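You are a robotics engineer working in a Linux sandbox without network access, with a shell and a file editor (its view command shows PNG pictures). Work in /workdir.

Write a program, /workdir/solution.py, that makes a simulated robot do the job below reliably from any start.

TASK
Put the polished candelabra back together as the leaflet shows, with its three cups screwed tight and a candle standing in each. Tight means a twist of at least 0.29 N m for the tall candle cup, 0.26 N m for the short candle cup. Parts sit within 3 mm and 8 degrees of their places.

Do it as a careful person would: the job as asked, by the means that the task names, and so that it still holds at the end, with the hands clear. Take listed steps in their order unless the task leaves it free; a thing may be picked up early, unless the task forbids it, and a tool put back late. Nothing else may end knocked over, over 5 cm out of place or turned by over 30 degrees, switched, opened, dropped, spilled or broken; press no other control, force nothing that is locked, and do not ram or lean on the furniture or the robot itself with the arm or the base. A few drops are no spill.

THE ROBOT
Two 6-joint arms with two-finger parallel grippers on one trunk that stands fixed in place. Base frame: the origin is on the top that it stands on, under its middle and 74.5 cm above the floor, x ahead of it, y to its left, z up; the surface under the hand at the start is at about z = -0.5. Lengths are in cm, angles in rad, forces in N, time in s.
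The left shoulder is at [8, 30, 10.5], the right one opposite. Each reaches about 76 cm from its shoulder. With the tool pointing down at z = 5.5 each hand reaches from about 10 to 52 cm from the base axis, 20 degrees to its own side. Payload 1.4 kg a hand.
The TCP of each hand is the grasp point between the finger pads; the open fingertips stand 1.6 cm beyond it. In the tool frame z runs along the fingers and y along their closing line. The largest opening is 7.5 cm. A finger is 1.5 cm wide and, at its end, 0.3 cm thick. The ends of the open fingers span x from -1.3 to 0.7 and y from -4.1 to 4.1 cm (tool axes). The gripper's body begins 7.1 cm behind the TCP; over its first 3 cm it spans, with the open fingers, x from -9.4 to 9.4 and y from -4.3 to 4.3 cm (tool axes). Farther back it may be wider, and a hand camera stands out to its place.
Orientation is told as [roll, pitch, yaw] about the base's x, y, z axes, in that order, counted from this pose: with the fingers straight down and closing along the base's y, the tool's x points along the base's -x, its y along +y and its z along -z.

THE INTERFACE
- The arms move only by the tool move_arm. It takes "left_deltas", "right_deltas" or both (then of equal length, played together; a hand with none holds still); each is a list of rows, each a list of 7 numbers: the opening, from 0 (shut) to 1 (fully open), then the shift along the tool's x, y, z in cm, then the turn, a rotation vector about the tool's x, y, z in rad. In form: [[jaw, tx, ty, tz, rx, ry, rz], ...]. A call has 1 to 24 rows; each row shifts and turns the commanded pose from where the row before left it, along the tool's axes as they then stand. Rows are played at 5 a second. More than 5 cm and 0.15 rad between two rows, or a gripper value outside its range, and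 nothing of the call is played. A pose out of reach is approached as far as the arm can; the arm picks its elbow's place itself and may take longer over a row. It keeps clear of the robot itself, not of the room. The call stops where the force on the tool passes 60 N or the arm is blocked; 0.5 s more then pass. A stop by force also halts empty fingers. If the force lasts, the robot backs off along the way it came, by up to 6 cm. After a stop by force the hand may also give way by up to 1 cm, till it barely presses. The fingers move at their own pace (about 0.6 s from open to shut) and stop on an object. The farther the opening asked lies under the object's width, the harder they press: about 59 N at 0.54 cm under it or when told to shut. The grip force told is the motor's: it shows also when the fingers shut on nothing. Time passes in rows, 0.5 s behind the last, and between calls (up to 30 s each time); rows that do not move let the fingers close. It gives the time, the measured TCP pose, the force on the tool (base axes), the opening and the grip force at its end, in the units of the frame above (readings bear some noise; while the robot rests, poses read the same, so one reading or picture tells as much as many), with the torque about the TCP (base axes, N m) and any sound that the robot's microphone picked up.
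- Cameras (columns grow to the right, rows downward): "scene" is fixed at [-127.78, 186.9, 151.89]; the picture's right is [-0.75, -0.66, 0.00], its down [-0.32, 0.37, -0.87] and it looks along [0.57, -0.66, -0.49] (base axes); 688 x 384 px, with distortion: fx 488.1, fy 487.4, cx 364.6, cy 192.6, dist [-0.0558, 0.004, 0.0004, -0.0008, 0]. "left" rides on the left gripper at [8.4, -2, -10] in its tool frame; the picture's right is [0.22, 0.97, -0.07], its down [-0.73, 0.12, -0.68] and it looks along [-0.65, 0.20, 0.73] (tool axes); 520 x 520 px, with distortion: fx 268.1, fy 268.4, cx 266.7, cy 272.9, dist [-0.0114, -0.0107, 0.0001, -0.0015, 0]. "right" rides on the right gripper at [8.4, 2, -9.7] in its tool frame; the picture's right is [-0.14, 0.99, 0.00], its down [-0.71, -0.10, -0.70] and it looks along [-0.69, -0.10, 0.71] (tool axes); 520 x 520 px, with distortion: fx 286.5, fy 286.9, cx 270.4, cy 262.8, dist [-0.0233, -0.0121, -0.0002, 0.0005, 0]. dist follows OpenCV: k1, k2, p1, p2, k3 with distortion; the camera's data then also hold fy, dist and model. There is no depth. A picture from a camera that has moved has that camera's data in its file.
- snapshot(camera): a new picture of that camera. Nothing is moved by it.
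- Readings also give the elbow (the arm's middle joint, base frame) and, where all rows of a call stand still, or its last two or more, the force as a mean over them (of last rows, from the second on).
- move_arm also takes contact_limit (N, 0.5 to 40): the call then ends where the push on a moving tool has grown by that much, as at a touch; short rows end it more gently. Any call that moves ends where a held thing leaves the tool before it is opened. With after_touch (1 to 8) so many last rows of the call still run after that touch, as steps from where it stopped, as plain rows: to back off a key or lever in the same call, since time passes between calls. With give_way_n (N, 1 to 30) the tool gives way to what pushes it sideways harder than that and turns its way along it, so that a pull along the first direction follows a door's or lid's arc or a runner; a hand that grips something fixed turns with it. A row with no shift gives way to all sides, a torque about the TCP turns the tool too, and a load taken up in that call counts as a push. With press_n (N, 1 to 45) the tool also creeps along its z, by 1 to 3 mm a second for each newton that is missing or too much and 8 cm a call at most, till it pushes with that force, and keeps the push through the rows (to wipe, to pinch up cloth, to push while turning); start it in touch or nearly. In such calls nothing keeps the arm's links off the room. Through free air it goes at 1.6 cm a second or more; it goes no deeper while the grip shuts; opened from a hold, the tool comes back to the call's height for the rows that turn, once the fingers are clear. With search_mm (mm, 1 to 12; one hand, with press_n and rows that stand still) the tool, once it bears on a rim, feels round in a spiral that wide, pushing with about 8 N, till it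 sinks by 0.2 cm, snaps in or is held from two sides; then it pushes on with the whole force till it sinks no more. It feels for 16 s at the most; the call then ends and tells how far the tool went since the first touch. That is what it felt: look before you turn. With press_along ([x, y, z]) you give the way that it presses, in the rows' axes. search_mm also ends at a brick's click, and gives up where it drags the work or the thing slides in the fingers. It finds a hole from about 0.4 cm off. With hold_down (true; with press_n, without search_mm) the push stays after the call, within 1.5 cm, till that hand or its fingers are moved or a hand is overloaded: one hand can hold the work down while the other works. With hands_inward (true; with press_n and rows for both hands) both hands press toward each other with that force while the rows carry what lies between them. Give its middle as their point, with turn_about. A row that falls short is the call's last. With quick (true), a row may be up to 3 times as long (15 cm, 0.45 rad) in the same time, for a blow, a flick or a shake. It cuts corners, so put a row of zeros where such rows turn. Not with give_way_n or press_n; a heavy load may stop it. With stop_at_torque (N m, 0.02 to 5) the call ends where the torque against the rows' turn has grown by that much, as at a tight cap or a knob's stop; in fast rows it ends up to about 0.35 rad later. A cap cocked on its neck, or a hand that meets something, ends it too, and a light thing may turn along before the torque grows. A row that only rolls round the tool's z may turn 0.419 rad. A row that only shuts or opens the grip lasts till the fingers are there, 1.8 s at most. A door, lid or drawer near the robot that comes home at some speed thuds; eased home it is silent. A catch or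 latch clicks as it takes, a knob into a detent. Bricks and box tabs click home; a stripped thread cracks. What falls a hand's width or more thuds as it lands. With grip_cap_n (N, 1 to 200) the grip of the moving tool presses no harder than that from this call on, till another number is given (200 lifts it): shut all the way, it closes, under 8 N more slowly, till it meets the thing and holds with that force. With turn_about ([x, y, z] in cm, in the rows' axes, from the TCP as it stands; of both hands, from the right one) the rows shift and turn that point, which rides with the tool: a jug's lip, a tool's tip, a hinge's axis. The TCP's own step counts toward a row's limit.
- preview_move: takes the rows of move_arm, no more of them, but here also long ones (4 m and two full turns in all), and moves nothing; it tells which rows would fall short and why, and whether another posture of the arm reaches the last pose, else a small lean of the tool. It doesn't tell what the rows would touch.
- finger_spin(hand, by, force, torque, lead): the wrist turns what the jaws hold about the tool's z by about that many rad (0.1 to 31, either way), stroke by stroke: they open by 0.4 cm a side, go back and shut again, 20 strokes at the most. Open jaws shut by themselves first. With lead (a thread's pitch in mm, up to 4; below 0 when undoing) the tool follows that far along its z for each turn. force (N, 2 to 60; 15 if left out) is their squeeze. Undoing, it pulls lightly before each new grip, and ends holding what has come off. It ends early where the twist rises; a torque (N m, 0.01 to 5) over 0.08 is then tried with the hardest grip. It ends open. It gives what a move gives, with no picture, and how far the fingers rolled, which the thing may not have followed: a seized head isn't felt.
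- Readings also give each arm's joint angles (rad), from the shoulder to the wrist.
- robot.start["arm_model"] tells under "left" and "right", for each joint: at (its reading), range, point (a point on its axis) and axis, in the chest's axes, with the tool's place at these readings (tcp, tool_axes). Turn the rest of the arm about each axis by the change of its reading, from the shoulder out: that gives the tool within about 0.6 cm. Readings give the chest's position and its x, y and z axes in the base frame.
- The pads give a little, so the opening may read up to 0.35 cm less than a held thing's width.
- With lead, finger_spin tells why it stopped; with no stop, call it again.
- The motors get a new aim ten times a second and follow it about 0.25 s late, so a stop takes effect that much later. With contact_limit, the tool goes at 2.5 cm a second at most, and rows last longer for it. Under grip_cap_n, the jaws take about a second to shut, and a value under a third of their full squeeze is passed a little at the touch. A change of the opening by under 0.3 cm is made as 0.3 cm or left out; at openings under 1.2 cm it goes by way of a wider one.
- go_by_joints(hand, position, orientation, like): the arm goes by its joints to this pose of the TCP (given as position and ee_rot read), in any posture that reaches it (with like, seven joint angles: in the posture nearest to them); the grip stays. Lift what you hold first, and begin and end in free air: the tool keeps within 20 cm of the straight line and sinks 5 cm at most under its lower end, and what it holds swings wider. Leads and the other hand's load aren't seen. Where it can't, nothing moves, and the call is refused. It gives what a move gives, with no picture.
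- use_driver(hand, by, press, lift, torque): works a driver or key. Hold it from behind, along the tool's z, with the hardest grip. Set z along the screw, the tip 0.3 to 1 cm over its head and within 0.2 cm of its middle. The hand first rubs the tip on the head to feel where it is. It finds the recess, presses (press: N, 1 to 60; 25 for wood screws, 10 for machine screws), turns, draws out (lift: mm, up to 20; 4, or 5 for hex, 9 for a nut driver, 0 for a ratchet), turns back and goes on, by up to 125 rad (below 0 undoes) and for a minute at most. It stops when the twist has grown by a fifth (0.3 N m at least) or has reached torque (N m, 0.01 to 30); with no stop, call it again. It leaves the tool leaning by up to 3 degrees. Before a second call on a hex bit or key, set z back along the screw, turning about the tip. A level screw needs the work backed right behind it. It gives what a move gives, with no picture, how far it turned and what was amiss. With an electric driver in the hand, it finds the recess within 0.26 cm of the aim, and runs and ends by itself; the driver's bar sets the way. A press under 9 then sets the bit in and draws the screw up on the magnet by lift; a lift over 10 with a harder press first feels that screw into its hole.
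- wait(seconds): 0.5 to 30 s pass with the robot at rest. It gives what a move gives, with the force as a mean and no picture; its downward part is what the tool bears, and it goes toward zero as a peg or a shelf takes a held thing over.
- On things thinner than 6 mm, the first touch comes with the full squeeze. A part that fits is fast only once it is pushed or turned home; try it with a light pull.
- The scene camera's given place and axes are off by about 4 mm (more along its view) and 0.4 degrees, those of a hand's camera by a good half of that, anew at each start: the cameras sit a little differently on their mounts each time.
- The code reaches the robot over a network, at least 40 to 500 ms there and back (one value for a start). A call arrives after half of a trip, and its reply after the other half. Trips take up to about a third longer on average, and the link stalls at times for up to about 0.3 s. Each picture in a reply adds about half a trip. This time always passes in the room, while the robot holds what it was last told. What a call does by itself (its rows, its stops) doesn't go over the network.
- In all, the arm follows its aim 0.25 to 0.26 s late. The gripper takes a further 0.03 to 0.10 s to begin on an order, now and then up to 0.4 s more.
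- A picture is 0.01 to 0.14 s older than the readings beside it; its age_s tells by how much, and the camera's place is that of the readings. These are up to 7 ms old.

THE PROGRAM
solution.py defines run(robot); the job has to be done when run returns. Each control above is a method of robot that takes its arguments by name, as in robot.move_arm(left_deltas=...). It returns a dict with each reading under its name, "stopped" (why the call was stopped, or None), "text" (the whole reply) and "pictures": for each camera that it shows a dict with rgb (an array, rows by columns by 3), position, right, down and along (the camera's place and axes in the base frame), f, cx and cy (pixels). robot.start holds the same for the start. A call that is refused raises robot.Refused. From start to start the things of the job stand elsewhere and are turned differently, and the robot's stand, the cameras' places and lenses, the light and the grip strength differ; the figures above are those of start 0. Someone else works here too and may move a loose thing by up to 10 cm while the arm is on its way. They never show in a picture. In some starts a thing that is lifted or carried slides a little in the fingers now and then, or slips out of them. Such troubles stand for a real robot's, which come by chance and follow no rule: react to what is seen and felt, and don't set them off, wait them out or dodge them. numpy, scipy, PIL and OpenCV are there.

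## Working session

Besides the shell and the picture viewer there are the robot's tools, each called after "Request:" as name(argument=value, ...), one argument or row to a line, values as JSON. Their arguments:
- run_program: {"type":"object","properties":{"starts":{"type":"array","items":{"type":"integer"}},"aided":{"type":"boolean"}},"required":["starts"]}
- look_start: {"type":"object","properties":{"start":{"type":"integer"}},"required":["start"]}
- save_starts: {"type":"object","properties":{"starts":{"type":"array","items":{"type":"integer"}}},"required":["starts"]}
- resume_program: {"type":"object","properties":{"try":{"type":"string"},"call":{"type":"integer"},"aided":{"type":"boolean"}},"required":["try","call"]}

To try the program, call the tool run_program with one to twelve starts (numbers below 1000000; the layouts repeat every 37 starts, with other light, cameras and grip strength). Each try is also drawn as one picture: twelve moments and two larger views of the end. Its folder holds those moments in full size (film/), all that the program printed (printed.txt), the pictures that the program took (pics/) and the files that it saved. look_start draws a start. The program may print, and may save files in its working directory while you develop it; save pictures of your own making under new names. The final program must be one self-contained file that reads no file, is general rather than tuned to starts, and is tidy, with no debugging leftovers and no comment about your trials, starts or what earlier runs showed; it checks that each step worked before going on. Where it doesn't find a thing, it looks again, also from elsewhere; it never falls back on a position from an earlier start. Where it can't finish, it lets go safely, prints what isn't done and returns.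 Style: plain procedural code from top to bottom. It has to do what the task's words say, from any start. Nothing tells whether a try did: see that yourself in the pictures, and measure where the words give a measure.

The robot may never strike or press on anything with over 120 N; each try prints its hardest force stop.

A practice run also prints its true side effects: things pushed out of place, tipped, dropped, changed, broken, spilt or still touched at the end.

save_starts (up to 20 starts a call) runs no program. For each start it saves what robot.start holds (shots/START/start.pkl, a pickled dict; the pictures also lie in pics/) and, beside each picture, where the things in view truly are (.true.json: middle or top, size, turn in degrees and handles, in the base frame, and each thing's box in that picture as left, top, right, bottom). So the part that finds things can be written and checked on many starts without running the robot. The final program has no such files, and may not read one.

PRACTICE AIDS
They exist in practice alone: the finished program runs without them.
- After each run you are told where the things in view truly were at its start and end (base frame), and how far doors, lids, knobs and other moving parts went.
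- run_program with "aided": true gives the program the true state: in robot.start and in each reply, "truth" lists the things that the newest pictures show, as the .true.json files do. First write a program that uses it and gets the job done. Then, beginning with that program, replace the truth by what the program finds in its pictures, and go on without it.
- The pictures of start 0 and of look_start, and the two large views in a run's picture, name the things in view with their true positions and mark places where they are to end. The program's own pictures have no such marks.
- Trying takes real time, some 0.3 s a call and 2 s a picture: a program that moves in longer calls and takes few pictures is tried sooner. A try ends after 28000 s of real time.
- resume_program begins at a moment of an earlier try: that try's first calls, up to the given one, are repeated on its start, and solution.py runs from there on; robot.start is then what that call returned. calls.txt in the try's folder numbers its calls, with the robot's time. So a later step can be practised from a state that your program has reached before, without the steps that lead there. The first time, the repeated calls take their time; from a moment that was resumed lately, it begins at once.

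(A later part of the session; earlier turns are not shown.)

```bash
cd /workdir; cat dev/src/k_mount.py dev/src/l_run.py dev/wrap.py dev/main.py
```

```text
# ---------------------------------------------------------------- putting parts on

# Where to try, around the place that the pictures give, when a part does not go on.
PECKS = np.vstack([np.zeros((2, 3)), circle(0.07, 0, sides=5), circle(0.15, 0, sides=8)])


def move_with_load(name, thing):
    """Notes a new pose for a part of the candelabra and for all that it carries."""
    old = THINGS[name]
    for other in MOUNTED:
        if STEPS[other][1] == name:
            load = THINGS[other]
            move_with_load(other, dict(load, p=to_world(thing, to_local(old, load['p'])), R=thing['R'] @ old['R'].T @ load['R']))
    THINGS[name] = thing


def check_candelabra(views, held=()):
    """Sees where the foot stands now, and how the arm is turned on it."""
    for name, spread in ('foot', leeway(0.15, 0.03, yaw=0.05)), ('arm', leeway(0.05, 0.05, 0.003, 0.05)):
        if name == 'foot' or name in MOUNTED:
            thing = fit(THINGS[name], views, all_but(name) + list(held), spread, (10, 6, 3))
            log('  ', name, diff(thing, THINGS[name]), '%.2f' % likeness(thing, views, all_but(name) + list(held)), 'yaw %.1f' % np.degrees(heading(thing['R'][:, 0]) - heading(THINGS['board']['R'][:, 0])))  #dev
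            move_with_load(name, thing)


def watch(robot, hand, name):
    """Brings the other hand's camera to where it sees a step's seat across the view of the working hand."""
    p, R = pose_for(hand, seat(name))
    entry = seat(name)['p'] + entry_depth(name) * UP
    own = unit((camera_pose(hand, p, R, ERROR[hand])[0] - entry) * [1, 1, 0])

    def liking(offsets):
        return -3 * np.abs(unit(offsets) @ own) - 3 * np.abs(unit(offsets)[:, 2] - 0.25) - 0.15 * norm(offsets)

    ARM[hand]['claims'] = [(p + height * UP, R) for height in (0, HOVER)]
    there = look_at(robot, OTHER[hand], entry + 0.3 * UP, liking, (10, 26), [STEPS[name][1]])
    ARM[hand]['claims'] = []
    if not there:
        raise Trouble('the seat of the %s cannot be seen' % STEPS[name][0])
    o = camera_pose(OTHER[hand], ARM[OTHER[hand]]['p'], ARM[OTHER[hand]]['R'], ERROR[OTHER[hand]])[0] - entry; log('watch d %.1f along %.2f up %.2f' % (norm(o), unit(o) @ own, unit(o)[2]))  #dev


def measure(robot, hand, name):
    """Sees with both cameras how the held part stands to its seat. Gives the tool pose that would seat it."""
    kind, carrier, place, depth = STEPS[name]
    views = [take_view(robot, hand), take_view(robot, OTHER[hand])]
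    held = held_thing(hand, views[0]['tool'])
    check_candelabra(views, [held])
    # A pan is hollow, so it hides no more of its stud than a lower, solid one would.
    others = [dict(t, p=t['p'] - 0.45 * UP) if t['kind'] == 'pan' else t for t in all_but(carrier)] + [held]
    entry = to_world(THINGS[carrier], place + (depth - 0.8) * UP)
    near = fit(THINGS[carrier], views, others, leeway(0.15, 0.15), (6, 3, 2), entry)
    for view in views:
        shift = near['p'] - fit(near, [view], others, leeway(0.03, 0.08), (4, 2), entry)['p']
        view['p'] = view['p'] + shift
        log('   near', near['p'] - THINGS[carrier]['p'], 'view shift', shift)  #dev
    check_held(hand, views)
    shot(name, views, [near, held_thing(hand, views[0]['tool'])], entry + UP)  #dev
    return pose_for(hand, dict(near, kind=kind, p=to_world(near, place)))


def line_up(robot, hand, name, p, R):
    """Holds the part just over its entry. Gives the tool pose that would seat it."""
    above = (entry_depth(name) + 0.6) * UP
    for _ in range(4):
        reach(robot, hand, p + above, R)
        p, R = measure(robot, hand, name)
        miss = p + R @ HELD[hand]['p'] + above - held_thing(hand)['p']
        log('line up', miss, '%.1f' % np.degrees(norm(turn_vector(R @ ARM[hand]['R'].T))))  #dev
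        if norm(miss[:2]) < 0.08 and norm(turn_vector(R @ ARM[hand]['R'].T)) < 0.03:
            break
    reach(robot, hand, p + above, R)
    return p, R


def put_on(robot, hand, name):
    """Lowers the held part onto its seat, or a cup onto the start of its thread."""
    kind, arm = STEPS[name][0], ARM[hand]
    carry_over(robot, hand, seat(name), entry_depth(name) + 2, 6 if 'cup' in kind else 0)
    watch(robot, hand, name)
    p, R = measure(robot, hand, name)
    for peck in PECKS:
        p, R = line_up(robot, hand, name, p, R)
        lower(robot, hand, p + peck, R)
        p, R = measure(robot, hand, name)
        height = arm['p'][2] + (arm['R'] - R)[2] @ HELD[hand]['p'] - p[2]
        log('LOWERED', name, 'height %.2f' % height, 'peck', peck)  #dev
        if height < 0.4 + (THREAD if 'cup' in kind else 0):
            return
        glide(robot, hand, arm['p'] + max(entry_depth(name) + 0.6 - height, 0.5) * UP, arm['R'], 0.4)
    raise Trouble('the %s does not go on' % kind)


def leave_mounted(robot, hand, name):
    let_go(robot, hand)
    THINGS[name] = seat(name)
    MOUNTED.add(name)
    back_off(robot, hand)


def check_seated(robot, name):
    """Looks whether a part sits where it should."""
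    views = [take_view(robot, hand) for hand in SIDE]
    check_candelabra(views)
    goal = seat(name)
    thing, rating = find_again(goal, views, all_but(name), leeway(0.15, 0.3, 0.05, 0.1 if name == 'arm' else 1e-4))
    log('SEATED', name, '%.2f' % rating, diff(thing, goal), truth(robot, name)); shot(name + ' end', views, [thing], middle_of(thing))  #dev
    if rating < 0.35 or norm(thing['p'] - goal['p']) > 0.4 or angle_between(thing['R'][:, 2], UP) > 0.14:
        raise Trouble('the %s does not sit right' % goal['kind'])


# ---------------------------------------------------------------- screwing

# Well over the twists that the task asks for, since the reading is only reckoned from the motors.
TIGHT = 0.48


def far_end(name, helper):
    """What the helping hand holds while a cup is screwed on, and the name of the part that it belongs to."""
    if name != 'tall cup':
        return THINGS[helper + ' pan'], helper + ' pan'
    return dict(THINGS['arm'], kind='arm end', p=to_world(THINGS['arm'], [-SIDE[helper] * STUD_X, 0, 0])), 'arm'


def plan_screwing(name):
    """The working hand, its grip, its first turn around the cup and its stroke; then the helper's turn and grip."""
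    plans = []
    for hand in SIDE if name == 'tall cup' else name.split()[:1]:
        helper = OTHER[hand]
        handle, part = far_end(name, helper)
        holds, turns = GRIPS[handle['kind']], turns_around(handle)
        # The wrist gives way least along the fingers, so they should point the way that the arm's end pushes.
        rating = rate_grips(helper, handle, HOVER, part) + np.abs(np.outer(np.sin(holds[:, 4]), np.sin(turns)))
        for hold in np.argsort(-rating.ravel())[:40:8]:
            i, j = np.unravel_index(hold, rating.shape)
            if rating[i, j] > -np.inf:
                ARM[helper]['claims'] = [grip_poses(handle, turns[j], holds[i])]
                free = rate_grips(hand, THINGS[name], 3, name)[:len(TILTS)] > -2.2
                ARM[helper]['claims'] = []
                steps = np.cumprod([np.roll(free, step, 1) for step in range(20)], 0).sum(0) - 1
                k, first = np.unravel_index((steps - np.abs(TILTS[:, None] - 0.3)).argmax(), steps.shape)
                if steps[k, first] >= 3:
                    plans.append((steps[k, first] + 2 * rating[i, j], hand, GRIPS[THINGS[name]['kind']][k],
                                  turns_around(THINGS[name])[first], AROUND[steps[k, first]], turns[j], holds[i]))
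    if not plans:
        raise Trouble('there is no room to turn the %s' % name)
    return max(plans, key=lambda plan: plan[0])[1:]


def spun(centre, p, R, angles):
    """A pose turned clockwise about an upright axis."""
    Z = about(2, -np.asarray(angles, float))
    return centre + Z @ (p - centre), Z @ R


def twist(robot, hand, centre, span, idle):
    """One clockwise stroke with a light push. Gives the last twist that was felt, beyond the idle reading."""
    p, R = ARM[hand]['p'] - 0.2 * UP, ARM[hand]['R']
    reply = follow(robot, hand, *spun(centre, p, R, np.linspace(0, span, int(span / 0.13) + 2)), stop_at_torque=0.2)
    felt = reply[hand + '_ft_torque'][2] - idle
    log('  stroke %.2f of %.2f' % (-turn_vector(ARM[hand]['R'] @ R.T)[2], span), rd(hand).split('lag')[1], '| helper', rd(OTHER[hand]).split('lag')[1].split(' w ')[0])  #dev
    if reply['stopped']:
        angle, felt = wrap(heading(R[:, 1]) - heading(ARM[hand]['R'][:, 1]) - span / 2) + span / 2, 0.2
        while felt < TIGHT and angle < span + 0.1:
            angle += 0.02 + 0.25 * (TIGHT - max(felt, 0))
            felt = follow(robot, hand, *spun(centre, p, R, [angle]))[hand + '_ft_torque'][2] - idle
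            log('  tighten %.2f %.2f felt %.2f' % (angle, -turn_vector(ARM[hand]['R'] @ R.T)[2], felt), rd(hand).split('lag')[1].split(' w ')[0], '| helper', rd(OTHER[hand]).split('lag')[1].split(' w ')[0])  #dev
    return felt


def start_thread(robot, hand, name):
    """Turns a cup onto its thread with the grip that brought it, while it is still held straight."""
    park(robot, OTHER[hand])
    arm, centre = ARM[hand], held_thing(hand)['p']
    angles = np.arange(0.1, 1.6, 0.1)
    free = np.cumprod(rate_poses(hand, *spun(centre, arm['p'], arm['R'], angles), arm['width'], 3) > -3).sum()
    if free:
        twist(robot, hand, centre, angles[free - 1], 0)


def screw_tight(robot, name):
    """Screws a cup down stroke by stroke, while the other hand keeps the candelabra from turning along."""
    for hand in SIDE:
        park(robot, hand)
    hand, grip, first, span, hold_turn, hold = plan_screwing(name)
    log('screw plan', hand, grip[4], first, span, hold_turn, hold[4])  #dev
    helper = OTHER[hand]
    size = THINGS[name]['size']
    p, R = grip_poses(far_end(name, helper)[0], hold_turn, hold)
    travel(robot, helper, motor_angles(helper, p + HOVER * UP, R), hold[3] * size + SPARE)
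    for _ in range(2):
        check_candelabra([take_view(robot, helper)])
        reach(robot, helper, *grip_poses(far_end(name, helper)[0], hold_turn, hold), tolerance=0.08)
    close_on(robot, helper, far_end(name, helper)[0], hold[3] * size)
    log('helper', rd(helper), truth(robot, name))  #dev
    p, R = grip_poses(THINGS[name], first, grip)
    travel(robot, hand, motor_angles(hand, p + 3 * UP, R), grip[3] * size + SPARE)
    cup, readings = dict(THINGS[name], p=THINGS[name]['p'] + THREAD * UP), [0.03]
    for stroke in range(int(50 / span)):
        if stroke % 4 == 0:
            was = cup  #dev
            cup = fit(cup, [take_view(robot, side) for side in SIDE], all_but(name), leeway(0.15, 0.15), (8, 4, 2))
            log('cup', diff(cup, was), truth(robot, name))  #dev
        p, R = grip_poses(cup, first, grip)
        reach(robot, hand, p, R, tolerance=0.12)
        close_on(robot, hand, cup, grip[3] * size)
        idle = np.clip(np.median(readings), 0, 0.15)
        readings.append(idle + twist(robot, hand, cup['p'], span, idle))
        if readings[-1] - idle >= TIGHT: DEV['x'] = hand, cup; save('tight ' + name)  #dev
        let_go(robot, hand)
        if readings[-1] - idle >= TIGHT:
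            let_go(robot, helper)
            back_off(robot, hand, 3)
            back_off(robot, helper, 3)
            return
        sure(follow(robot, hand, *spun(cup['p'], p, R, np.linspace(span, 0, int(span / 0.14) + 2)[1:])))
    raise Trouble('the %s does not get tight' % name)


# ---------------------------------------------------------------- the job

# Motor angles of the right arm, for either arm, from which its camera sees the table from many sides.
SURVEY = [[-0.12, -0.56, 1.98, 1.3, 0.4, 1.48], [0.52, 0.56, 1.17, 1.35, -1.0, 1.71], [-0.21, -0.23, 2.09, 1.12, -1.1, 1.68],
          [0.55, -0.37, 2.35, 0.2, -0.82, 1.4], [0.58, 0.29, 1.53, 1.38, -1.13, 0.0], [1.12, 0.02, 1.47, 1.25, -0.1, -0.99],
          [1.41, -0.24, 2.15, 1.13, 0.95, -1.57], [-0.16, -0.33, 1.87, 1.42, 0.12, -1.78]]
RACK_HOLES = [(19.05, 9.45, 0), (24.3, 9.45, 0), (29.55, 9.45, 0)]


def begin(robot):
    note_readings(robot.start)
    for hand, arm in ARM.items():
        arm.update(aim=read_pose(robot.start, hand), opening=FULL_OPENING, sag=np.zeros(6), claims=[])
        note_mount(robot.start, hand)


def survey(robot):
    """Calibrates the arms from views all over the table, and finds the board and the robot's own stand."""
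    views = []
    for hand in SIDE:
        sweep(robot, hand, np.array([ARM[hand]['q'][0], 0.2, 1.25, 1.3, 0, 0]))
        sweep(robot, hand, mirrored(hand, PARK))
    for hand in SIDE:
        for q in SURVEY:
            sweep(robot, hand, mirrored(hand, q))
            views.append(take_view(robot, hand))
        sweep(robot, hand, mirrored(hand, PARK))
    if calibrate(views) > 0.003:
        raise Trouble('the pictures do not fit together')
    board = find_board(views)
    level_frame(board, views)
    for hand, arm in ARM.items():
        arm['p'], arm['R'] = true_pose(hand, arm['q'])
    for view in views:
        view['hands'] = hand_things(*view['tool'], view['width'])
    table = board['p'][2] - BOARD_THICKNESS
    THINGS.update(board=board, room=dict(board, kind='room'), foot=dict(board, kind='foot'),
                  mast=make_thing('mast', [0, 0, table], np.eye(3)))
    for hand in SIDE:
        column = make_thing('column', [*shoulder(hand)[:2], table], np.eye(3))
        plate = fit(dict(column, kind='plate'), views, [column], leeway(0.5, 0.1, yaw=0.01), (8, 5, 3))
        THINGS.update({hand + ' plate': plate, hand + ' column': dict(plate, kind='column')})
    log('board', board['p'], board['size'], [THINGS[h + ' plate']['p'] for h in SIDE])  #dev
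    return views


def look_around(robot):
    """New views all over the table."""
    views = []
    for hand in SIDE:
        for q in mirrored(hand, SURVEY + RANDOM.normal(0, 0.04, (len(SURVEY), 6))):
            if clearance(hand, *true_pose(hand, q[None]), FULL_OPENING)[0] > 2.5:
                travel(robot, hand, q, FULL_OPENING)
                views.append(take_view(robot, hand))
        park(robot, hand)
    return views


def take_stock(views):
    """Finds the candelabra and all parts that are not on it yet."""
    board = THINGS['board']
    wanted = [name for name in STEPS if name not in MOUNTED]
    for name in wanted:
        THINGS.pop(name, None)
    check_candelabra(nearest_views(views, middle_of(THINGS['foot']), 6))
    kinds, found = [STEPS[name][0] for name in wanted], []
    for hole in RACK_HOLES:
        rating, candle = judged(dict(board, kind='candle', p=to_world(board, hole)), views, all_but())
        log('candle %.2f' % rating, to_local(board, candle['p']), candle['R'][:, 2])  #dev
        if rating > 0.55 and 'candle' in kinds:
            found.append(candle)
            kinds.remove('candle')
    found += find_things(views, kinds, board, all_but() + found)
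    found.sort(key=lambda thing: -thing['p'][1])
    for name in wanted:
        kinds = [thing['kind'] for thing in found]
        if STEPS[name][0] in kinds:
            THINGS[name] = found.pop(kinds.index(STEPS[name][0]))
            log('found', name, middle_of(THINGS[name]), THINGS[name]['R'][:, 2])  #dev


def make_safe(robot):
    """Sets down what is held, opens the hands and takes them clear."""
    for hand, arm in ARM.items():
        arm['claims'] = []
        if arm['opening'] == 0 and (HELD[hand] is None or arm['width'] < 0.5):
            let_go(robot, hand)
        back_off(robot, hand)
    for hand in sorted(SIDE, key=lambda hand: HELD[hand] is not None):
        if HELD[hand]:
            for spot in stopovers(None, held_thing(hand)):
                try:
                    set_down(robot, hand, spot)
                except Trouble as trouble:
                    log('TROUBLE in make_safe', trouble)  #dev
                if HELD[hand] is None:
                    break
        park(robot, hand)


def mount(robot, name):
    if name not in THINGS:
        raise Trouble('no %s was found' % STEPS[name][0])
    if name not in MOUNTED:
        hand = fetch(robot, name)
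        put_on(robot, hand, name)
        if 'cup' in name:
            start_thread(robot, hand, name)
        leave_mounted(robot, hand, name)
    if 'cup' in name:
        save('before screwing ' + name)  #dev
        screw_tight(robot, name)
    check_seated(robot, name)

# ================= dev wrapper
import pickle, os, time, traceback, glob
np.set_printoptions(precision=2, suppress=True, linewidth=200)
cv2.setNumThreads(1)
DEV = {'calls': 0, 'clock': 0, 'nv': 0, 'tag': '', 'done': []}
def log(*a): print('[%d %.0fs c%.0f]' % (DEV['calls'], DEV['clock'], time.process_time()), *a, file=open('log.txt', 'a'), flush=True)
class Spy:
    def __init__(s, robot): s.r = robot; s.start = robot.start; s.Refused = robot.Refused
    def __getattr__(s, name):
        def call(**kw):
            r = getattr(s.r, name)(**kw); DEV['calls'] += 1; DEV['clock'] = r.get('clock', DEV['clock'])
            if r.get('truth'): DEV['truths'] = (DEV.get('truths', []) + [r['truth']])[-2:]
            if name != 'snapshot':
                DEV['r'] = r
                pickle.dump((DEV['calls'], name, kw, {h: ARM[h].get('aim') for h in SIDE}, {k: v for k, v in r.items() if k not in ('pictures', 'truth')}), open('moves.pkl', 'ab'))
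                if r.get('stopped') or said(r): log('SAID', r['stopped'], said(r)[:300])
            return r
        return call
def said(r): return ' '.join(l for l in r['text'].split('\n') if not l.startswith(('left_', 'right_', 'chest', 'clock', 'stops so far')) and 'joints allow' not in l).strip()
_take_view = take_view
def take_view(robot, hand):
    v = _take_view(robot, hand); v['n'] = DEV['nv']; DEV['nv'] += 1
    d = {k: v[k] for k in ('hand', 'K', 'width', 'q', 'hands', 'n')}
    d.update(rgb=cv2.imencode('.png', v['rgb'])[1], tag=DEV['tag'], call=DEV['calls'], things=dict(THINGS), held=dict(HELD), truth=DEV.get('truths', [None])[-1], mounted=set(MOUNTED),
             arm={h: dict(ARM[h]) for h in SIDE})
    os.makedirs('v', exist_ok=True); pickle.dump(d, open('v/%03d.pkl' % v['n'], 'wb'))
    return v
def overlay(v,things,centre,half,sz=300,others=()):
    c,z=project(v,np.array(centre,float)); r=half*v['K'][0,0]/z*norm(centre-v['p'])/z; k=sz/(2*r)
    up=project(v,centre+UP*.5)[0]-c; a=np.arctan2(up[0],-up[1]) if norm(up)>.15*r/half*.5 else np.pi
    A=k*np.array([[np.cos(a),np.sin(a)],[-np.sin(a),np.cos(a)]]); M=np.c_[A,sz/2-A@c]
    im=cv2.warpAffine(v['rgb'][:,:,::-1].copy(),M,(sz,sz),flags=cv2.INTER_CUBIC)
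    for i,t in enumerate(things):
        e=outline(v,t,[o for o in things if o is not t]+list(others))
        for p in e['pixels']@A.T+M[:,2]: cv2.circle(im,(int(p[0]*16),int(p[1]*16)),14,[(255,0,255),(255,255,0),(0,0,255),(255,0,0)][i%4],-1,cv2.LINE_AA,4)
    return im
def shot(tag, views, things, centre):
    os.makedirs('o', exist_ok=True); others = [THINGS[n] for n in MOUNTED if all(THINGS[n]['kind'] != t['kind'] for t in things)]
    im = np.hstack([overlay(v, things, centre, 3.2, 260, others) for v in views]); cv2.putText(im, '%d %s' % (views[0]['n'], tag), (3, 13), 0, .45, (255, 255, 255), 1)
    cv2.imwrite('o/%03d %s.png' % (views[0]['n'], tag), im)
def diff(a, b): return '%s %s' % (a['p'] - b['p'], np.degrees(turn_vector(a['R'] @ b['R'].T)).round(1))
KIND = {'turned stem': 'stem', 'scrolled arm': 'arm', 'tall candle cup': 'tall cup', 'short candle cup': 'short cup', 'drip pan': 'pan', 'short striped candle': 'candle', 'candelabra foot': 'foot'}
def truth(robot, name):
    T = [t for x in DEV.get('truths', []) for t in x if t['name'] in KIND]; o = []
    for n in dict.fromkeys([name, 'arm', 'foot']):
        c = [t for t in T[::-1] if n in THINGS and KIND[t['name']] == THINGS[n]['kind'] and norm(t['centre'] - middle_of(THINGS[n])) < 4]
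        if c: o.append('%s %s y%s t%s' % (n, c[0]['centre'], c[0]['yaw'], c[0]['tilt']))
    return ' TRUE ' + ' '.join(o) if o else ''
STATE = ['THINGS', 'HELD', 'ARM', 'MOUNT', 'ERROR', 'WHITE', 'WOOD_YELLOW', 'DEV', 'MOUNTED']
def save(tag):
    log('SAVE', tag); pickle.dump({k: globals()[k] for k in STATE}, open('state_%d.pkl' % DEV['calls'], 'wb')); pickle.dump((MOUNT, ERROR, WHITE, WOOD_YELLOW), open('cal.pkl', 'wb'))
def restore(robot):
    for f in sorted(glob.glob('/workdir/runs/*/state_*.pkl'), reverse=True):
        s = pickle.load(open(f, 'rb')); r = s['DEV']['r']
        if abs(r['clock'] - robot.start.get('clock', -99)) < 8 and all(norm(np.array(r[h + '_position']) - robot.start[h + '_position']) < 0.05 for h in SIDE):
            for k in STATE: globals()[k].update(s[k])
            pickle.dump((MOUNT, ERROR, WHITE, WOOD_YELLOW), open('cal.pkl', 'wb')); note_readings(robot.start); log('restored', f, robot.start['clock']); return True
    raise RuntimeError('no state for %s' % robot.start['text'])
def rd(h, r=None):
    r = r or DEV['r']; a = ARM[h]
    return 'lag %s F %s T %s w %.2f g %.0f' % (read_pose(r, h)[0] - a['aim'][0], np.array(r[h + '_ft_force']), np.array(r[h + '_ft_torque']), a['width'], r[h + '_grasp_force'])
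def run(robot):
    robot = Spy(robot)
    try:
        if robot.start.get('clock', 1) > 0: restore(robot)
        else:
            begin(robot); DEV['tag'] = 'survey'; take_stock(survey(robot)); save('survey')
        for name in STEPS:
            if name in DEV['done']: continue
            DEV['tag'] = name
            for attempt in range(3):
                try:
                    if attempt: make_safe(robot); take_stock(look_around(robot))
                    mount(robot, name); break
                except Trouble as e:
                    log('TROUBLE', name, e)
                    if 'sit right' in str(e): break
            else: break
            DEV['done'].append(name)
            for h in SIDE: park(robot, h)
            save('done ' + name)
        make_safe(robot)
    except Exception: log('CRASH', traceback.format_exc())
    log('END', DEV['done'])
```

```bash
cd /workdir; ls runs | tail -12; ls runs/019_start2 | head -40; cat dev/lg; cat dev/off.py; cat dev/sub.py; cat dev/t5.py; cat /tmp/g1.py
```

```text
011_start8
012_start8
013_start8
014_start8
016_start2
016_start8
016_start9
017_start2
018_start2
019_start2
019_start8
019_start9
cal.pkl
calls.txt
film
film.png
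log.txt
moves.pkl
o
pics
printed.txt
solution.py
state_1109.pkl
state_1145.pkl
state_1234.pkl
state_1245.pkl
state_1306.pkl
state_1628.pkl
state_1774.pkl
state_308.pkl
state_373.pkl
state_38.pkl
state_421.pkl
state_535.pkl
state_555.pkl
state_566.pkl
state_632.pkl
state_691.pkl
state_753.pkl
state_888.pkl
state_907.pkl
state_917.pkl
v
#!/bin/sh
awk -F'[[ ]' -v a=$2 -v b=$3 '$2+0>=a && $2+0<=b' /workdir/runs/$1/log.txt | grep -Ev "${4:-xxxx}" | sed 's/ [0-9]*s c[0-9]*\]//; s/^\[//; s/  */ /g; s/\[ /[/g; s/ \]/]/g; s/; the commanded pose.*//; s/\b0\.\([0-9]\)/.\1/g' | cut -c1-${5:-190}
import glob,pickle,sys,time,os
for _f in sorted(glob.glob('/workdir/dev/src/*.py')): exec(compile(open(_f).read(),_f,'exec'))
np.set_printoptions(precision=2,suppress=True,linewidth=200)
def load(d):
    sh,M,E=pickle.load(open(d+'/shots.pkl','rb'))[:3]
    MOUNT.update(M); ERROR.update({h:np.r_[E[h],np.zeros(6)][:24] for h in E}); V=[]
    for s in sh:
        pic=dict(s['pic']); pic['rgb']=cv2.imdecode(pic['rgb'],1)
        v=make_view(s['h'],pic,s['r'][s['h']+'_gripper_width']); v['s']=s; V.append(v); o=OTHER[s['h']]
        v['hands']=hand_things(*v['tool'],v['width'])+hand_things(*true_pose(o,backward(o,*read_pose(s['r'],o))),s['r'][o+'_gripper_width']); mark_open(v,hand_things(*v['tool'],v['width']))
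    T={}
    for s in sh[:16]:
        for t in s['truth'] or []: T[t['name'],tuple(t['centre'])]=t
    return V,list(T.values())
def ortho(v,o,ex,ey,xr,yr,ppc,gridstep=1,lab=2):
    xs=np.arange(xr[0],xr[1],1/ppc); ys=np.arange(yr[1],yr[0],-1/ppc)
    P=np.array(o,float)+xs[None,:,None]*np.array(ex)+ys[:,None,None]*np.array(ey)
    uv,z=project(v,P); uv[z<0.5]=-9
    im=cv2.remap(v['rgb'][:,:,::-1].copy(),uv[...,0].astype('f4'),uv[...,1].astype('f4'),cv2.INTER_CUBIC)
    return addgrid(im,xr,yr,ppc,gridstep,lab) if gridstep else im
def addgrid(im,xr,yr,ppc,gridstep=1,lab=2):
    g=im.copy()
    for k in range(int(np.ceil(xr[0]/gridstep)),int(xr[1]/gridstep)+1):
        u=int(round((k*gridstep-xr[0])*ppc)); cv2.line(g,(u,0),(u,9999),(255,255,0) if k%lab else (0,0,255),1)
    for k in range(int(np.ceil(yr[0]/gridstep)),int(yr[1]/gridstep)+1):
        u=int(round((yr[1]-k*gridstep)*ppc)); cv2.line(g,(0,u),(9999,u),(255,255,0) if k%lab else (0,0,255),1)
    im=cv2.addWeighted(im,.72,g,.28,0)
    for k in range(-200,200,lab):
        cv2.putText(im,'%g'%(k*gridstep),(int((k*gridstep-xr[0])*ppc),12),0,.4,(255,0,255),1); cv2.putText(im,'%g'%(k*gridstep),(0,int((yr[1]-k*gridstep)*ppc)),0,.4,(255,0,255),1)
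    return im
def tile(ims,cols,out='/tmp/a.png'):
    H=max(i.shape[0] for i in ims);W=max(i.shape[1] for i in ims)
    o=np.zeros(((len(ims)+cols-1)//cols*H,cols*W,3),np.uint8)
    for k,i in enumerate(ims): o[k//cols*H:k//cols*H+i.shape[0],k%cols*W:k%cols*W+i.shape[1]]=i
    cv2.imwrite(out,o)
def overlay(v,things,centre,half,sz=300,others=()):
    """crop around a world point, half in cm"""
    c,z=project(v,np.array(centre,float)); r=half*v['K'][0,0]/z*norm(centre-v['p'])/z; k=sz/(2*r)
    up=project(v,centre+UP*.5)[0]-c; a=np.arctan2(up[0],-up[1]) if norm(up)>.15*r/half*.5 else np.pi
    A=k*np.array([[np.cos(a),np.sin(a)],[-np.sin(a),np.cos(a)]]); M=np.c_[A,sz/2-A@c]
    im=cv2.warpAffine(v['rgb'][:,:,::-1].copy(),M,(sz,sz),flags=cv2.INTER_CUBIC)
    for i,t in enumerate(things):
        e=outline(v,t,[o for o in things if o is not t]+list(others))
        for p in e['pixels']@A.T+M[:,2]: cv2.circle(im,(int(p[0]*16),int(p[1]*16)),14,[(255,0,255),(255,255,0),(0,0,255),(255,0,0)][i%4],-1,cv2.LINE_AA,4)
    return im
def near_views(V,c,n=4):
    c=np.array(c,float)
    ok=[v for v in V if np.isfinite(seen_values(v,v['open'],c[None]))[0]]
    return sorted(ok,key=lambda v:norm(v['p']-c))[:n]
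def loadv(d,ns=None):
    d=d if '/' in d else '/workdir/runs/'+d
    for a,b in zip((MOUNT,ERROR,WHITE,WOOD_YELLOW),pickle.load(open(d+'/cal.pkl','rb'))): a.update(b)
    V=[]; ERROR.update({h:np.r_[ERROR[h],0,0,0][:24] for h in SIDE})
    for f in sorted(glob.glob(d+'/v/*.pkl')):
        if ns is not None and int(f[-7:-4]) not in ns: continue
        v=pickle.load(open(f,'rb')); v['rgb']=cv2.imdecode(v['rgb'],1); place_view(v,np.zeros(6))
        if v['tag']=='survey':
            v['hands']=[t for h in SIDE for t in hand_things(*true_pose(h,v['arm'][h]['q']),v['arm'][h]['width'])]
        mark_open(v,hand_things(*v['tool'],v['width'])); mark_colours(v); V.append(v)
    return V
def moves(d):
    d=d if '/' in d else '/workdir/runs/'+d
    f=open(d+'/moves.pkl','rb');o=[]
    while True:
        try: o.append(pickle.load(f))
        except EOFError: return o
def label(im,s):
    cv2.putText(im,str(s),(3,13),0,.45,(0,0,0),3); cv2.putText(im,str(s),(3,13),0,.45,(255,255,255),1); return im
KIND = {'turned stem': 'stem', 'scrolled arm': 'arm', 'tall candle cup': 'tall cup', 'short candle cup': 'short cup', 'drip pan': 'pan', 'short striped candle': 'candle', 'candelabra foot': 'foot'}
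def truth_in(b,T):
    tb=[t for t in T if t['name']=='candelabra foot'][0]
    o=np.array(tb['centre'][:2]+[tb['foot_top_z'][0]]); G=b['R']@about(2,-np.radians(tb['yaw']))
    return [dict(t,kind=KIND[t['name']],c=b['p']+G@(t['centre']-o),a=np.radians(t['yaw'])+heading(G[:,0])) for t in T if t['name'] in KIND]
def loadall(d):
    V,b,T,*c=pickle.load(open('/workdir/data/%s/all.pkl'%d,'rb'))
    for x,y in zip((MOUNT,ERROR,WHITE,WOOD_YELLOW),c): x.update(y)
    return V,b,truth_in(b,T)
def state(run,call):
    s=pickle.load(open('/workdir/runs/%s/state_%d.pkl'%(run,call),'rb')); THINGS.clear(); MOUNTED.clear()
    for k in s: globals().setdefault(k,{}).update(s[k])
def log(*a): print(*a)
def sub(f,a,b):
    f='/workdir/dev/src/'+f if '/' not in f else f
    s=open(f).read(); assert s.count(a)==1,(f,a,s.count(a)); open(f,'w').write(s.replace(a,b))
def subdef(f,name,new):
    import re
    f='/workdir/dev/src/'+f if '/' not in f else f
    s=open(f).read(); m=re.search(r'^def %s\(.*?(?=^\S|\Z)'%name,s[0:].replace('def %s('%name,'def %s('%name),re.S|re.M)
    i=s.index('def %s('%name); m=re.compile(r'^\S',re.M).search(s,s.index('\n',i)+1); j=m.start() if m else len(s)
    open(f,'w').write(s[:i]+(new.strip('\n')+'\n\n\n' if new.strip() else '')+s[j:])
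exec(open('/workdir/dev/off.py').read())
DEV={}
def log(*a): pass
def setup(d):
    V,b,T=loadall(d); THINGS.clear()
    f='/workdir/data/%s/found.pkl'%d
    cand=[make_thing('candle',to_world(b,[x,9.45,0]),b['R'],b['size']) for x in (19.05,24.3,29.55)]
    if not os.path.exists(f): pickle.dump(find_things(V,['stem','arm','tall cup','pan','pan','short cup','short cup'],b,[b,dict(b,kind='foot')]+cand),open(f,'wb'))
    C=sorted(pickle.load(open(f,'rb'))+cand,key=lambda t:-t['p'][1])
    THINGS.update(board=b,room=dict(b,kind='room'),foot=dict(b,kind='foot'),mast=make_thing('mast',[0,0,b['p'][2]-.85],np.eye(3)))
    for h in SIDE:
        column = make_thing('column', [*shoulder(h)[:2], b['p'][2]-.85], np.eye(3)); pl=fit(dict(column,kind='plate'),V,[column],leeway(.5,.1,yaw=.01),(8,5,3))
        THINGS.update({h+' plate':pl,h+' column':dict(pl,kind='column')})
    for n,s in STEPS.items():
        k=[c['kind'] for c in C].index(s[0]); THINGS[n]=C.pop(k)
    for h in SIDE:
        q=mirrored(h,PARK); p,R=true_pose(h,q); ARM[h].update(q=q,p=p,R=R,width=7.5,claims=[])
    return V,T
if __name__=='__main__' and sys.argv[0].endswith('t5.py'):
  for d in sys.argv[1:]:
    V,T=setup(d); o=[]; t0=time.process_time()
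    for n in STEPS:
        try:
            h,a,t,s=plan_fetch(n); r=DEV['rating']; o.append('%s %s %s %.1f%s'%(n[:1]+n.split()[-1][:3],h[0],'%.1f'%t[4]+('' if t[0]==WAISTS[STEPS[n][0]][0][0] else 'E' if t[5] else 'F'),r,' via%.0f'%np.degrees(np.arccos(s['R'][2,2])) if s else ''))
        except Trouble as e: o.append(n+' !!!')
        THINGS[n]=seat(n)
    print(d,' | '.join(o),'%.0fs'%(time.process_time()-t0),[round(t['foot_top_z'][0]-[u for u in T if u['kind']=='foot'][0]['foot_top_z'][0],1) for t in T if t['kind']=='candle'][:1],flush=True)
exec(open('/workdir/dev/off.py').read())
def whole(foot,mounted):
    THINGS['foot']=foot
    for n in STEPS:
        if n in mounted: THINGS[n]=seat(n)
    return dict(foot,load=[dict(THINGS[n],p=to_local(foot,THINGS[n]['p']),R=foot['R'].T@THINGS[n]['R']) for n in mounted])
if sys.argv[0].endswith('g1.py'):
  for r,last in ('019_start8',130),('019_start2',150),('019_start9',66):
    V=loadv(r,range(last)); b=V[20]['things']['board']; b=fit(b,V[:16],[],leeway(2,2,1e-4,.1,.05),(6,3)); F=fit(dict(b,kind='foot'),nearest_views(V[:16],b['p']+UP,10),[],leeway(.3,.2,yaw=.03),(8,4,2)); print(r,b['size'],F['p']-b['p'])
    o=[];t0=time.process_time()
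    for v,w in zip(V[16:],V[17:]):
        if w['call']!=v['call']+1: continue
        W=whole(F,v['mounted']); held=[dict(v['held'][h],p=v['arm'][h]['p']+v['arm'][h]['R']@v['held'][h]['p'],R=v['arm'][h]['R']@v['held'][h]['R']) for h in SIDE if v['held'][h]]
        G=dict(W,p=W['p']+RANDOM.normal(size=3)*[.3,.3,0],R=about(2,RANDOM.normal()*.03)@W['R'])
        t=fit(G,[v,w],held,leeway(.4,.01,yaw=.08),(12,6,3)); bad=dict(W,p=W['p']+[.8,.8,0],R=about(2,.2)@W['R']); bad=fit(bad,[v,w],held,leeway(.4,.01,yaw=.08),(12,6,3))
        o.append([v['n'],*(t['p']-F['p']),np.degrees(turn_vector(t['R']@F['R'].T)[2]),likeness(t,[v,w],held),likeness(bad,[v,w],held),norm(bad['p']-t['p'])+8*norm(turn_vector(bad['R']@t['R'].T))])
    o=np.array(o); print(len(o),'mean',o[:,1:].mean(0),'sd',o[:,1:].std(0),'%.2f s'%((time.process_time()-t0)/len(o)/2),'min like',o[:,5].min(),'bad',np.sort(o[o[:,7]>.4,6])); print(o[np.argsort(-norm(o[:,1:3]))[:3]])
```

View /workdir/start0/pics/000_scene.png

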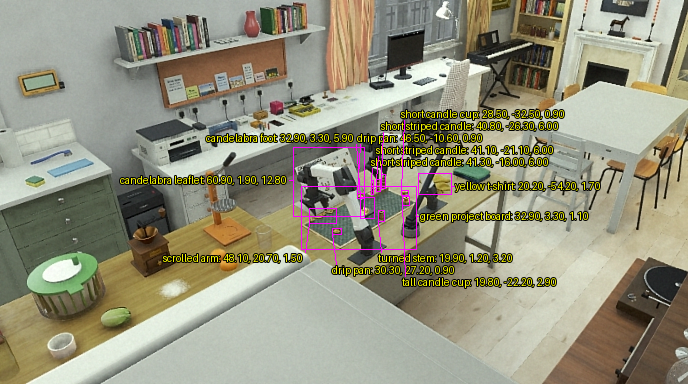

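View /workdir/runs/019_start2/film.png

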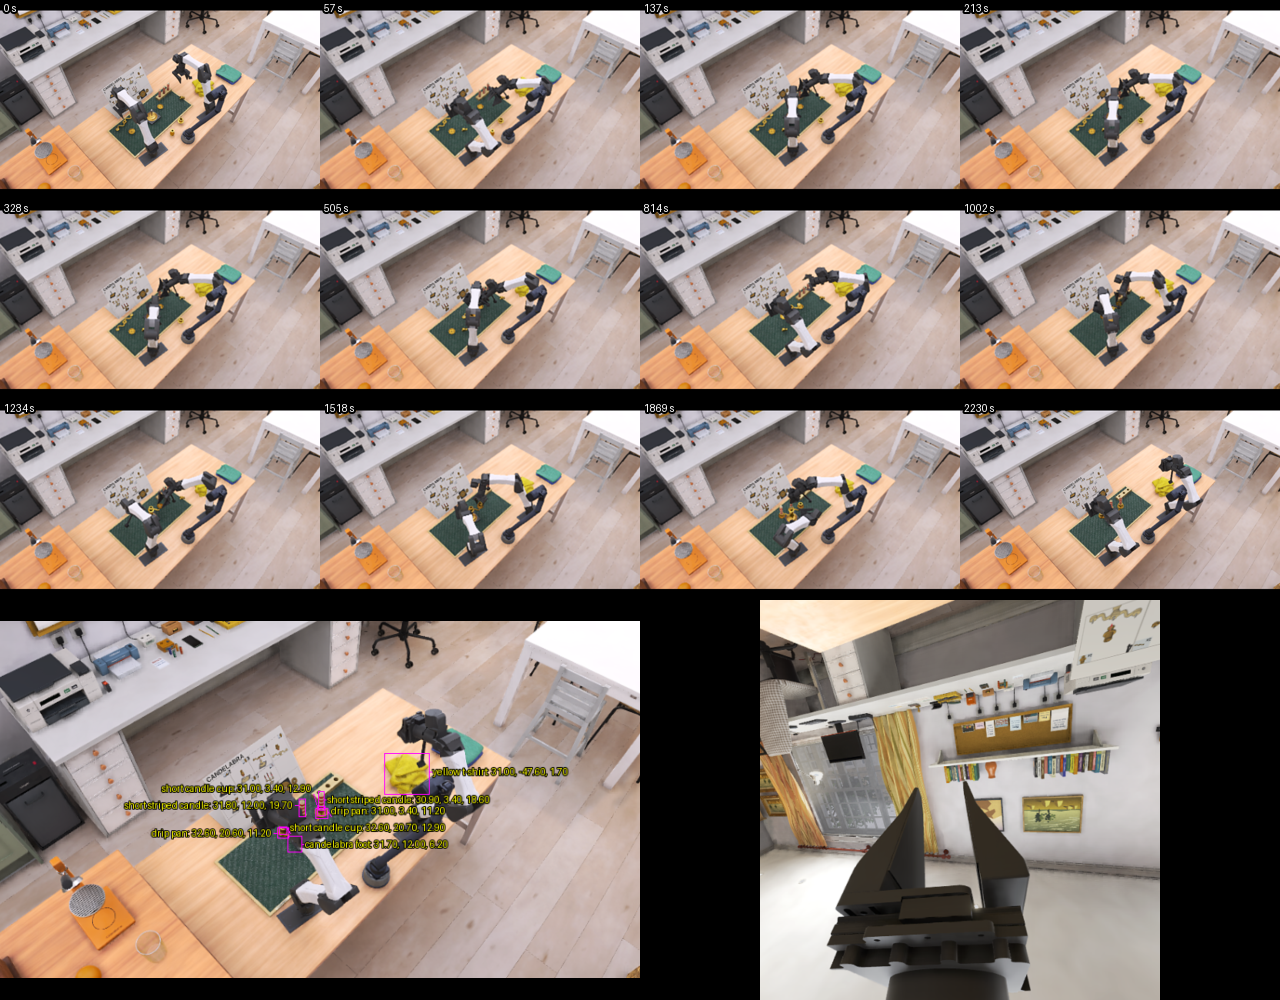

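```bash
cd /workdir/dev; ./lg 019_start2 373 566 "down|near" 200 | head -120
```

```text
373 SAVE done arm
373 plan tall cup left [4.4 0. .6 3. .6 0.] -.0 None
375 pick look tall cup 76 .85 [.09 -.04 .01] [.3 -.1 .5]
382 pick look tall cup 77 .78 [.08 -.01 .05] [.1 0. -.7]
383 at grip [-.02 -.01 -.05] lag [.09 .21 -.12] F [-.4 .6 -.8] T [0. .03 0.] w 4.74 g 0
384 shut [.07 -.08 .04] lag [.19 .14 -.03] F [1.1 -.4 .8] T [-.01 -.02 .01] w 2.96 g 49
386 held 78 .60 [-.02 .05 -.08] [.3 .5 .5]
389 watch d 12.9 along -.19 up .26
391 foot [-.07 .16 .06] [-0. -0. -1.3] .67 yaw -.3
391 arm [.07 -.01 .03] [0. .1 1.5] .56 yaw 1.1
391 held 79 .55 [-.18 .06 .06] [-.6 -1. 1.5]
398 foot [-0. -.03 .06] [-0. -0. -.2] .69 yaw -.5
398 arm [.04 -0. -.04] [-.1 .1 -.2] .55 yaw .7
398 held 81 .59 [.01 -.01 -.01] [.3 .1 .5]
398 line up [.03 -.02 .28] .3
416 foot [.06 .07 -0.] [0. 0. .2] .75 yaw -.4
416 arm [-.07 .02 -.04] [.2 .1 .4] .50 yaw 1.3
416 held 83 .53 [.02 .09 -.07] [1.7 -.2 4.4]
416 LOWERED tall cup height .06 peck [0. 0. 0.]
418 stroke 1.39 of 1.40 [-.17 .1 .12] F [-.3 .4 1.2] T [.01 .28 0.] w 2.96 g 50 | helper [.31 -.2 .22] F [-.4 1.3 -1.4] T [0. -.01 0.]
421 SAVE before screwing tall cup
422 screw plan left .5000000000000031 2.0055138297456288 2.443460952792061 2.76575388136694 1.1000000000000036
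424 foot [-.12 -.08 -.05] [-0. 0. .3] .61 yaw -.1
424 arm [-.03 .04 .04] [-.3 -.1 .1] .55 yaw 1.7
428 foot [.08 .1 -.02] [-0. 0. -.2] .57 yaw -.3
428 arm [-.04 -0. .07] [-.1 -0. -.1] .71 yaw 1.4
430 helper lag [.04 -.13 -.1] F [1.7 -.6 1.1] T [.03 .03 .02] w 2.84 g 50 TRUE tall cup [32.6, 11.2, 13.6] y-107.0 t0 arm [32.6, 11.3, 10.7] y99.0 t1 foot [32.6, 11.2, 6.2] y-82.0 t0
433 cup [.04 -.13 -.2] [-0. 0. -0.] TRUE tall cup [32.6, 11.2, 13.6] y-107.0 t0 arm [32.6, 11.3, 10.7] y99.0 t1 foot [32.6, 11.2, 6.2] y-82.0 t0
436 SAID stopped in row 15 (left hand): the torque grew by the amount asked
436 stroke 1.64 of 2.44 [0. 0. 0.] F [-.5 -.8 1.] T [.05 -.26 0.] w 2.96 g 50 | helper [.04 -.12 -.09] F [-.8 -.9 .8] T [.03 .05 -.02]
437 tighten 1.73 1.72 felt .00 [-.05 .04 .08] F [-1.3 .3 1.] T [-.03 .22 .03] | helper [.04 -.12 -.09] F [-1.5 -.7 .6] T [0. .05 .04]
438 tighten 1.87 1.85 felt .02 [-.01 .06 .08] F [0. 1. .5] T [.04 .24 .05] | helper [.04 -.12 -.09] F [-.4 -.2 .9] T [.03 .03 .03]
439 tighten 2.01 1.99 felt .02 [-.01 .04 .09] F [-1.8 2. -1.1] T [-.01 -.05 .05] | helper [.04 -.12 -.09] F [-.7 -1.6 .5] T [-.01 .03 .05]
440 tighten 2.14 2.13 felt .00 [.02 .1 .07] F [-.8 .1 .2] T [-.02 -.02 .03] | helper [.04 -.12 -.09] F [-.7 -1. 1.7] T [.04 .06 .03]
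441 tighten 2.28 2.27 felt -.01 [.02 .09 .07] F [-1.1 -.5 .5] T [-.02 .05 .02] | helper [.04 -.12 -.09] F [-1. -.5 .5] T [-.04 .03 0.]
442 tighten 2.42 2.42 felt .01 [.01 .06 .07] F [-1.3 .2 .7] T [.01 -.04 .04] | helper [.04 -.12 -.09] F [-.5 .1 .1] T [-.04 .02 .07]
443 tighten 2.56 2.55 felt -.02 [0. .06 .09] F [-2.3 .3 .5] T [-.1 -.16 .01] | helper [.04 -.12 -.09] F [-.6 -.6 1.2] T [-.05 .06 .04]
449 stroke 2.43 of 2.44 [.04 .08 .11] F [-.6 0. .8] T [.03 .02 .05] w 2.94 g 50 | helper [.04 -.12 -.08] F [-.5 .2 .9] T [.02 .03 0.]
455 stroke 2.43 of 2.44 [-0. 0. .08] F [-2.1 1.3 1.7] T [-.1 -.16 .05] w 2.96 g 50 | helper [.04 -.11 -.07] F [-.5 .2 .6] T [.01 .03 .03]
461 stroke 2.43 of 2.44 [.06 .02 .13] F [-2.4 1. .2] T [-.15 -.22 .05] w 2.96 g 50 | helper [.04 -.11 -.07] F [.3 -.1 .4] T [-.02 .04 -.02]
466 cup [-.04 -.02 -.15] [-0. 0. -0.] TRUE tall cup [32.6, 11.3, 13.4] y40.0 t0 arm [32.6, 11.3, 10.7] y99.0 t1 foot [32.6, 11.3, 6.2] y-82.0 t0
472 stroke 2.44 of 2.44 [.33 .13 .18] F [-.1 .8 2.5] T [-.04 -.06 .03] w 2.96 g 50 | helper [.04 -.1 -.06] F [.1 .5 1.] T [-.01 .05 .02]
480 stroke 2.44 of 2.44 [.27 .13 .03] F [-1. -.1 1.9] T [0. .03 .05] w 2.98 g 50 | helper [.03 -.08 .01] F [-.8 -1.7 3.2] T [-.07 .04 -.01]
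487 SAID stopped in row 18 (left hand): the held thing left the tool
487 stroke 2.16 of 2.44 [0. 0. 0.] F [-.7 .2 0.] T [0. -.01 0.] w .00 g 34 | helper [.06 -.07 .04] F [-1.2 -.7 1.1] T [-.03 -.13 -.08]
488 tighten 2.26 2.27 felt -.02 [.42 -1.75 .79] F [.8 -7.2 6.2] T [.04 .05 .03] | helper [.07 -.07 .04] F [-.7 .9 -1.7] T [.06 -.07 -.07]
489 tighten 2.40 2.40 felt .03 [.32 -1.77 .81] F [-1.6 -5.9 6.6] T [.04 -.03 .08] | helper [.07 -.07 .04] F [1. 2.1 -2.2] T [.01 .03 -.11]
490 tighten 2.53 2.53 felt .02 [.23 -1.76 .78] F [-1.8 -5.9 7.4] T [.03 -.02 .07] | helper [.07 -.07 .04] F [.6 1.7 -1.9] T [.01 .03 -.11]
491 tighten 2.66 2.67 felt -.02 [.13 -1.73 .82] F [-2.2 -5. 5.7] T [.02 0. .03] | helper [.07 -.07 .04] F [.1 2.2 -1.5] T [-.02 -.15 -.11]
495 TROUBLE tall cup the left arm is held back
535 foot [.18 -.07 -.01] [0. -0. .4] .66 yaw .2
535 arm [-.08 .01 -.03] [-.1 0. -1.2] .78 yaw .7
535 candle .81 [19.11 9.58 -.09] [-.01 -0. 1.]
535 candle .83 [24.31 9.46 -.04] [0. -0. 1.]
535 candle .84 [29.53 9.42 -.11] [.01 -0. 1.]
535 found left pan [30.51 31.96 1.29] [0. 0. 1.]
535 found right pan [36.07 -1.06 1.3] [-0. -0. 1.]
535 found left cup [25.27 23.2 2.17] [.4 .88 .25]
535 found right cup [31.45 -22.41 2.14] [.44 .87 .24]
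535 found left candle [44.51 -7. 6.58] [-.01 -0. 1.]
535 found middle candle [45.23 -12.38 6.64] [0. -0. 1.]
535 found right candle [46. -17.73 6.56] [.01 -0. 1.]
535 SAVE before screwing tall cup
536 screw plan left .8000000000000034 1.6320456164066024 2.0943951023931953 3.3604864274575914 .9000000000000035
538 foot [-.16 .03 -0.] [0. 0. -.1] .65 yaw .1
538 arm [.04 .01 .02] [-.1 -0. .6] .80 yaw 1.2
541 foot [-.01 -.07 -.01] [0. 0. -.3] .68 yaw -.2
541 arm [0. .01 -.03] [0. -0. .4] .76 yaw 1.3
546 helper lag [.16 -.01 .03] F [.5 -1. .3] T [.04 -.12 0.] w 2.86 g 50 TRUE tall cup [32.6, 11.3, 13.3] y71.0 t0 arm [32.6, 11.3, 10.6] y99.0 t0 foot [32.6, 11.3, 6.2] y-82.0 t0
549 cup [-.05 0. -.49] [0. 0. 0.] TRUE tall cup [32.6, 11.3, 13.3] y71.0 t0 arm [32.6, 11.3, 10.6] y99.0 t0 foot [32.6, 11.3, 6.2] y-82.0 t0
554 SAID stopped in row 7 (left hand): the torque grew by the amount asked
554 stroke .52 of 2.09 [0. 0. 0.] F [-.3 2.3 .5] T [-.23 .06 -.1] w 2.96 g 46 | helper [.06 -.01 .01] F [.5 1.9 -.6] T [.05 -.1 -.09]
555 tighten .61 .56 felt .75 [.08 .3 -.21] F [-.8 -.6 -.8] T [-.03 .01 .78] | helper [.06 -.01 .01] F [-.7 .1 0.] T [.05 -.1 -.28]
555 SAVE tight tall cup
563 foot [.07 .11 -0.] [0. -0. -0.] .60 yaw -.3
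563 arm [.05 .05 0.] [.2 .1 -1.6] .60 yaw -.4
563 SEATED tall cup .73 [-.09 .05 -.11] [.3 1.3 0.] TRUE tall cup [32.5, 11.4, 13.3] y56.0 t0 arm [32.5, 11.4, 10.6] y98.0 t0 foot [32.5, 11.4, 6.2] y-83.0 t0
566 SAVE done tall cup
566 plan left pan left [.95 .15 1. 5. .6 0.] -.1 None
```

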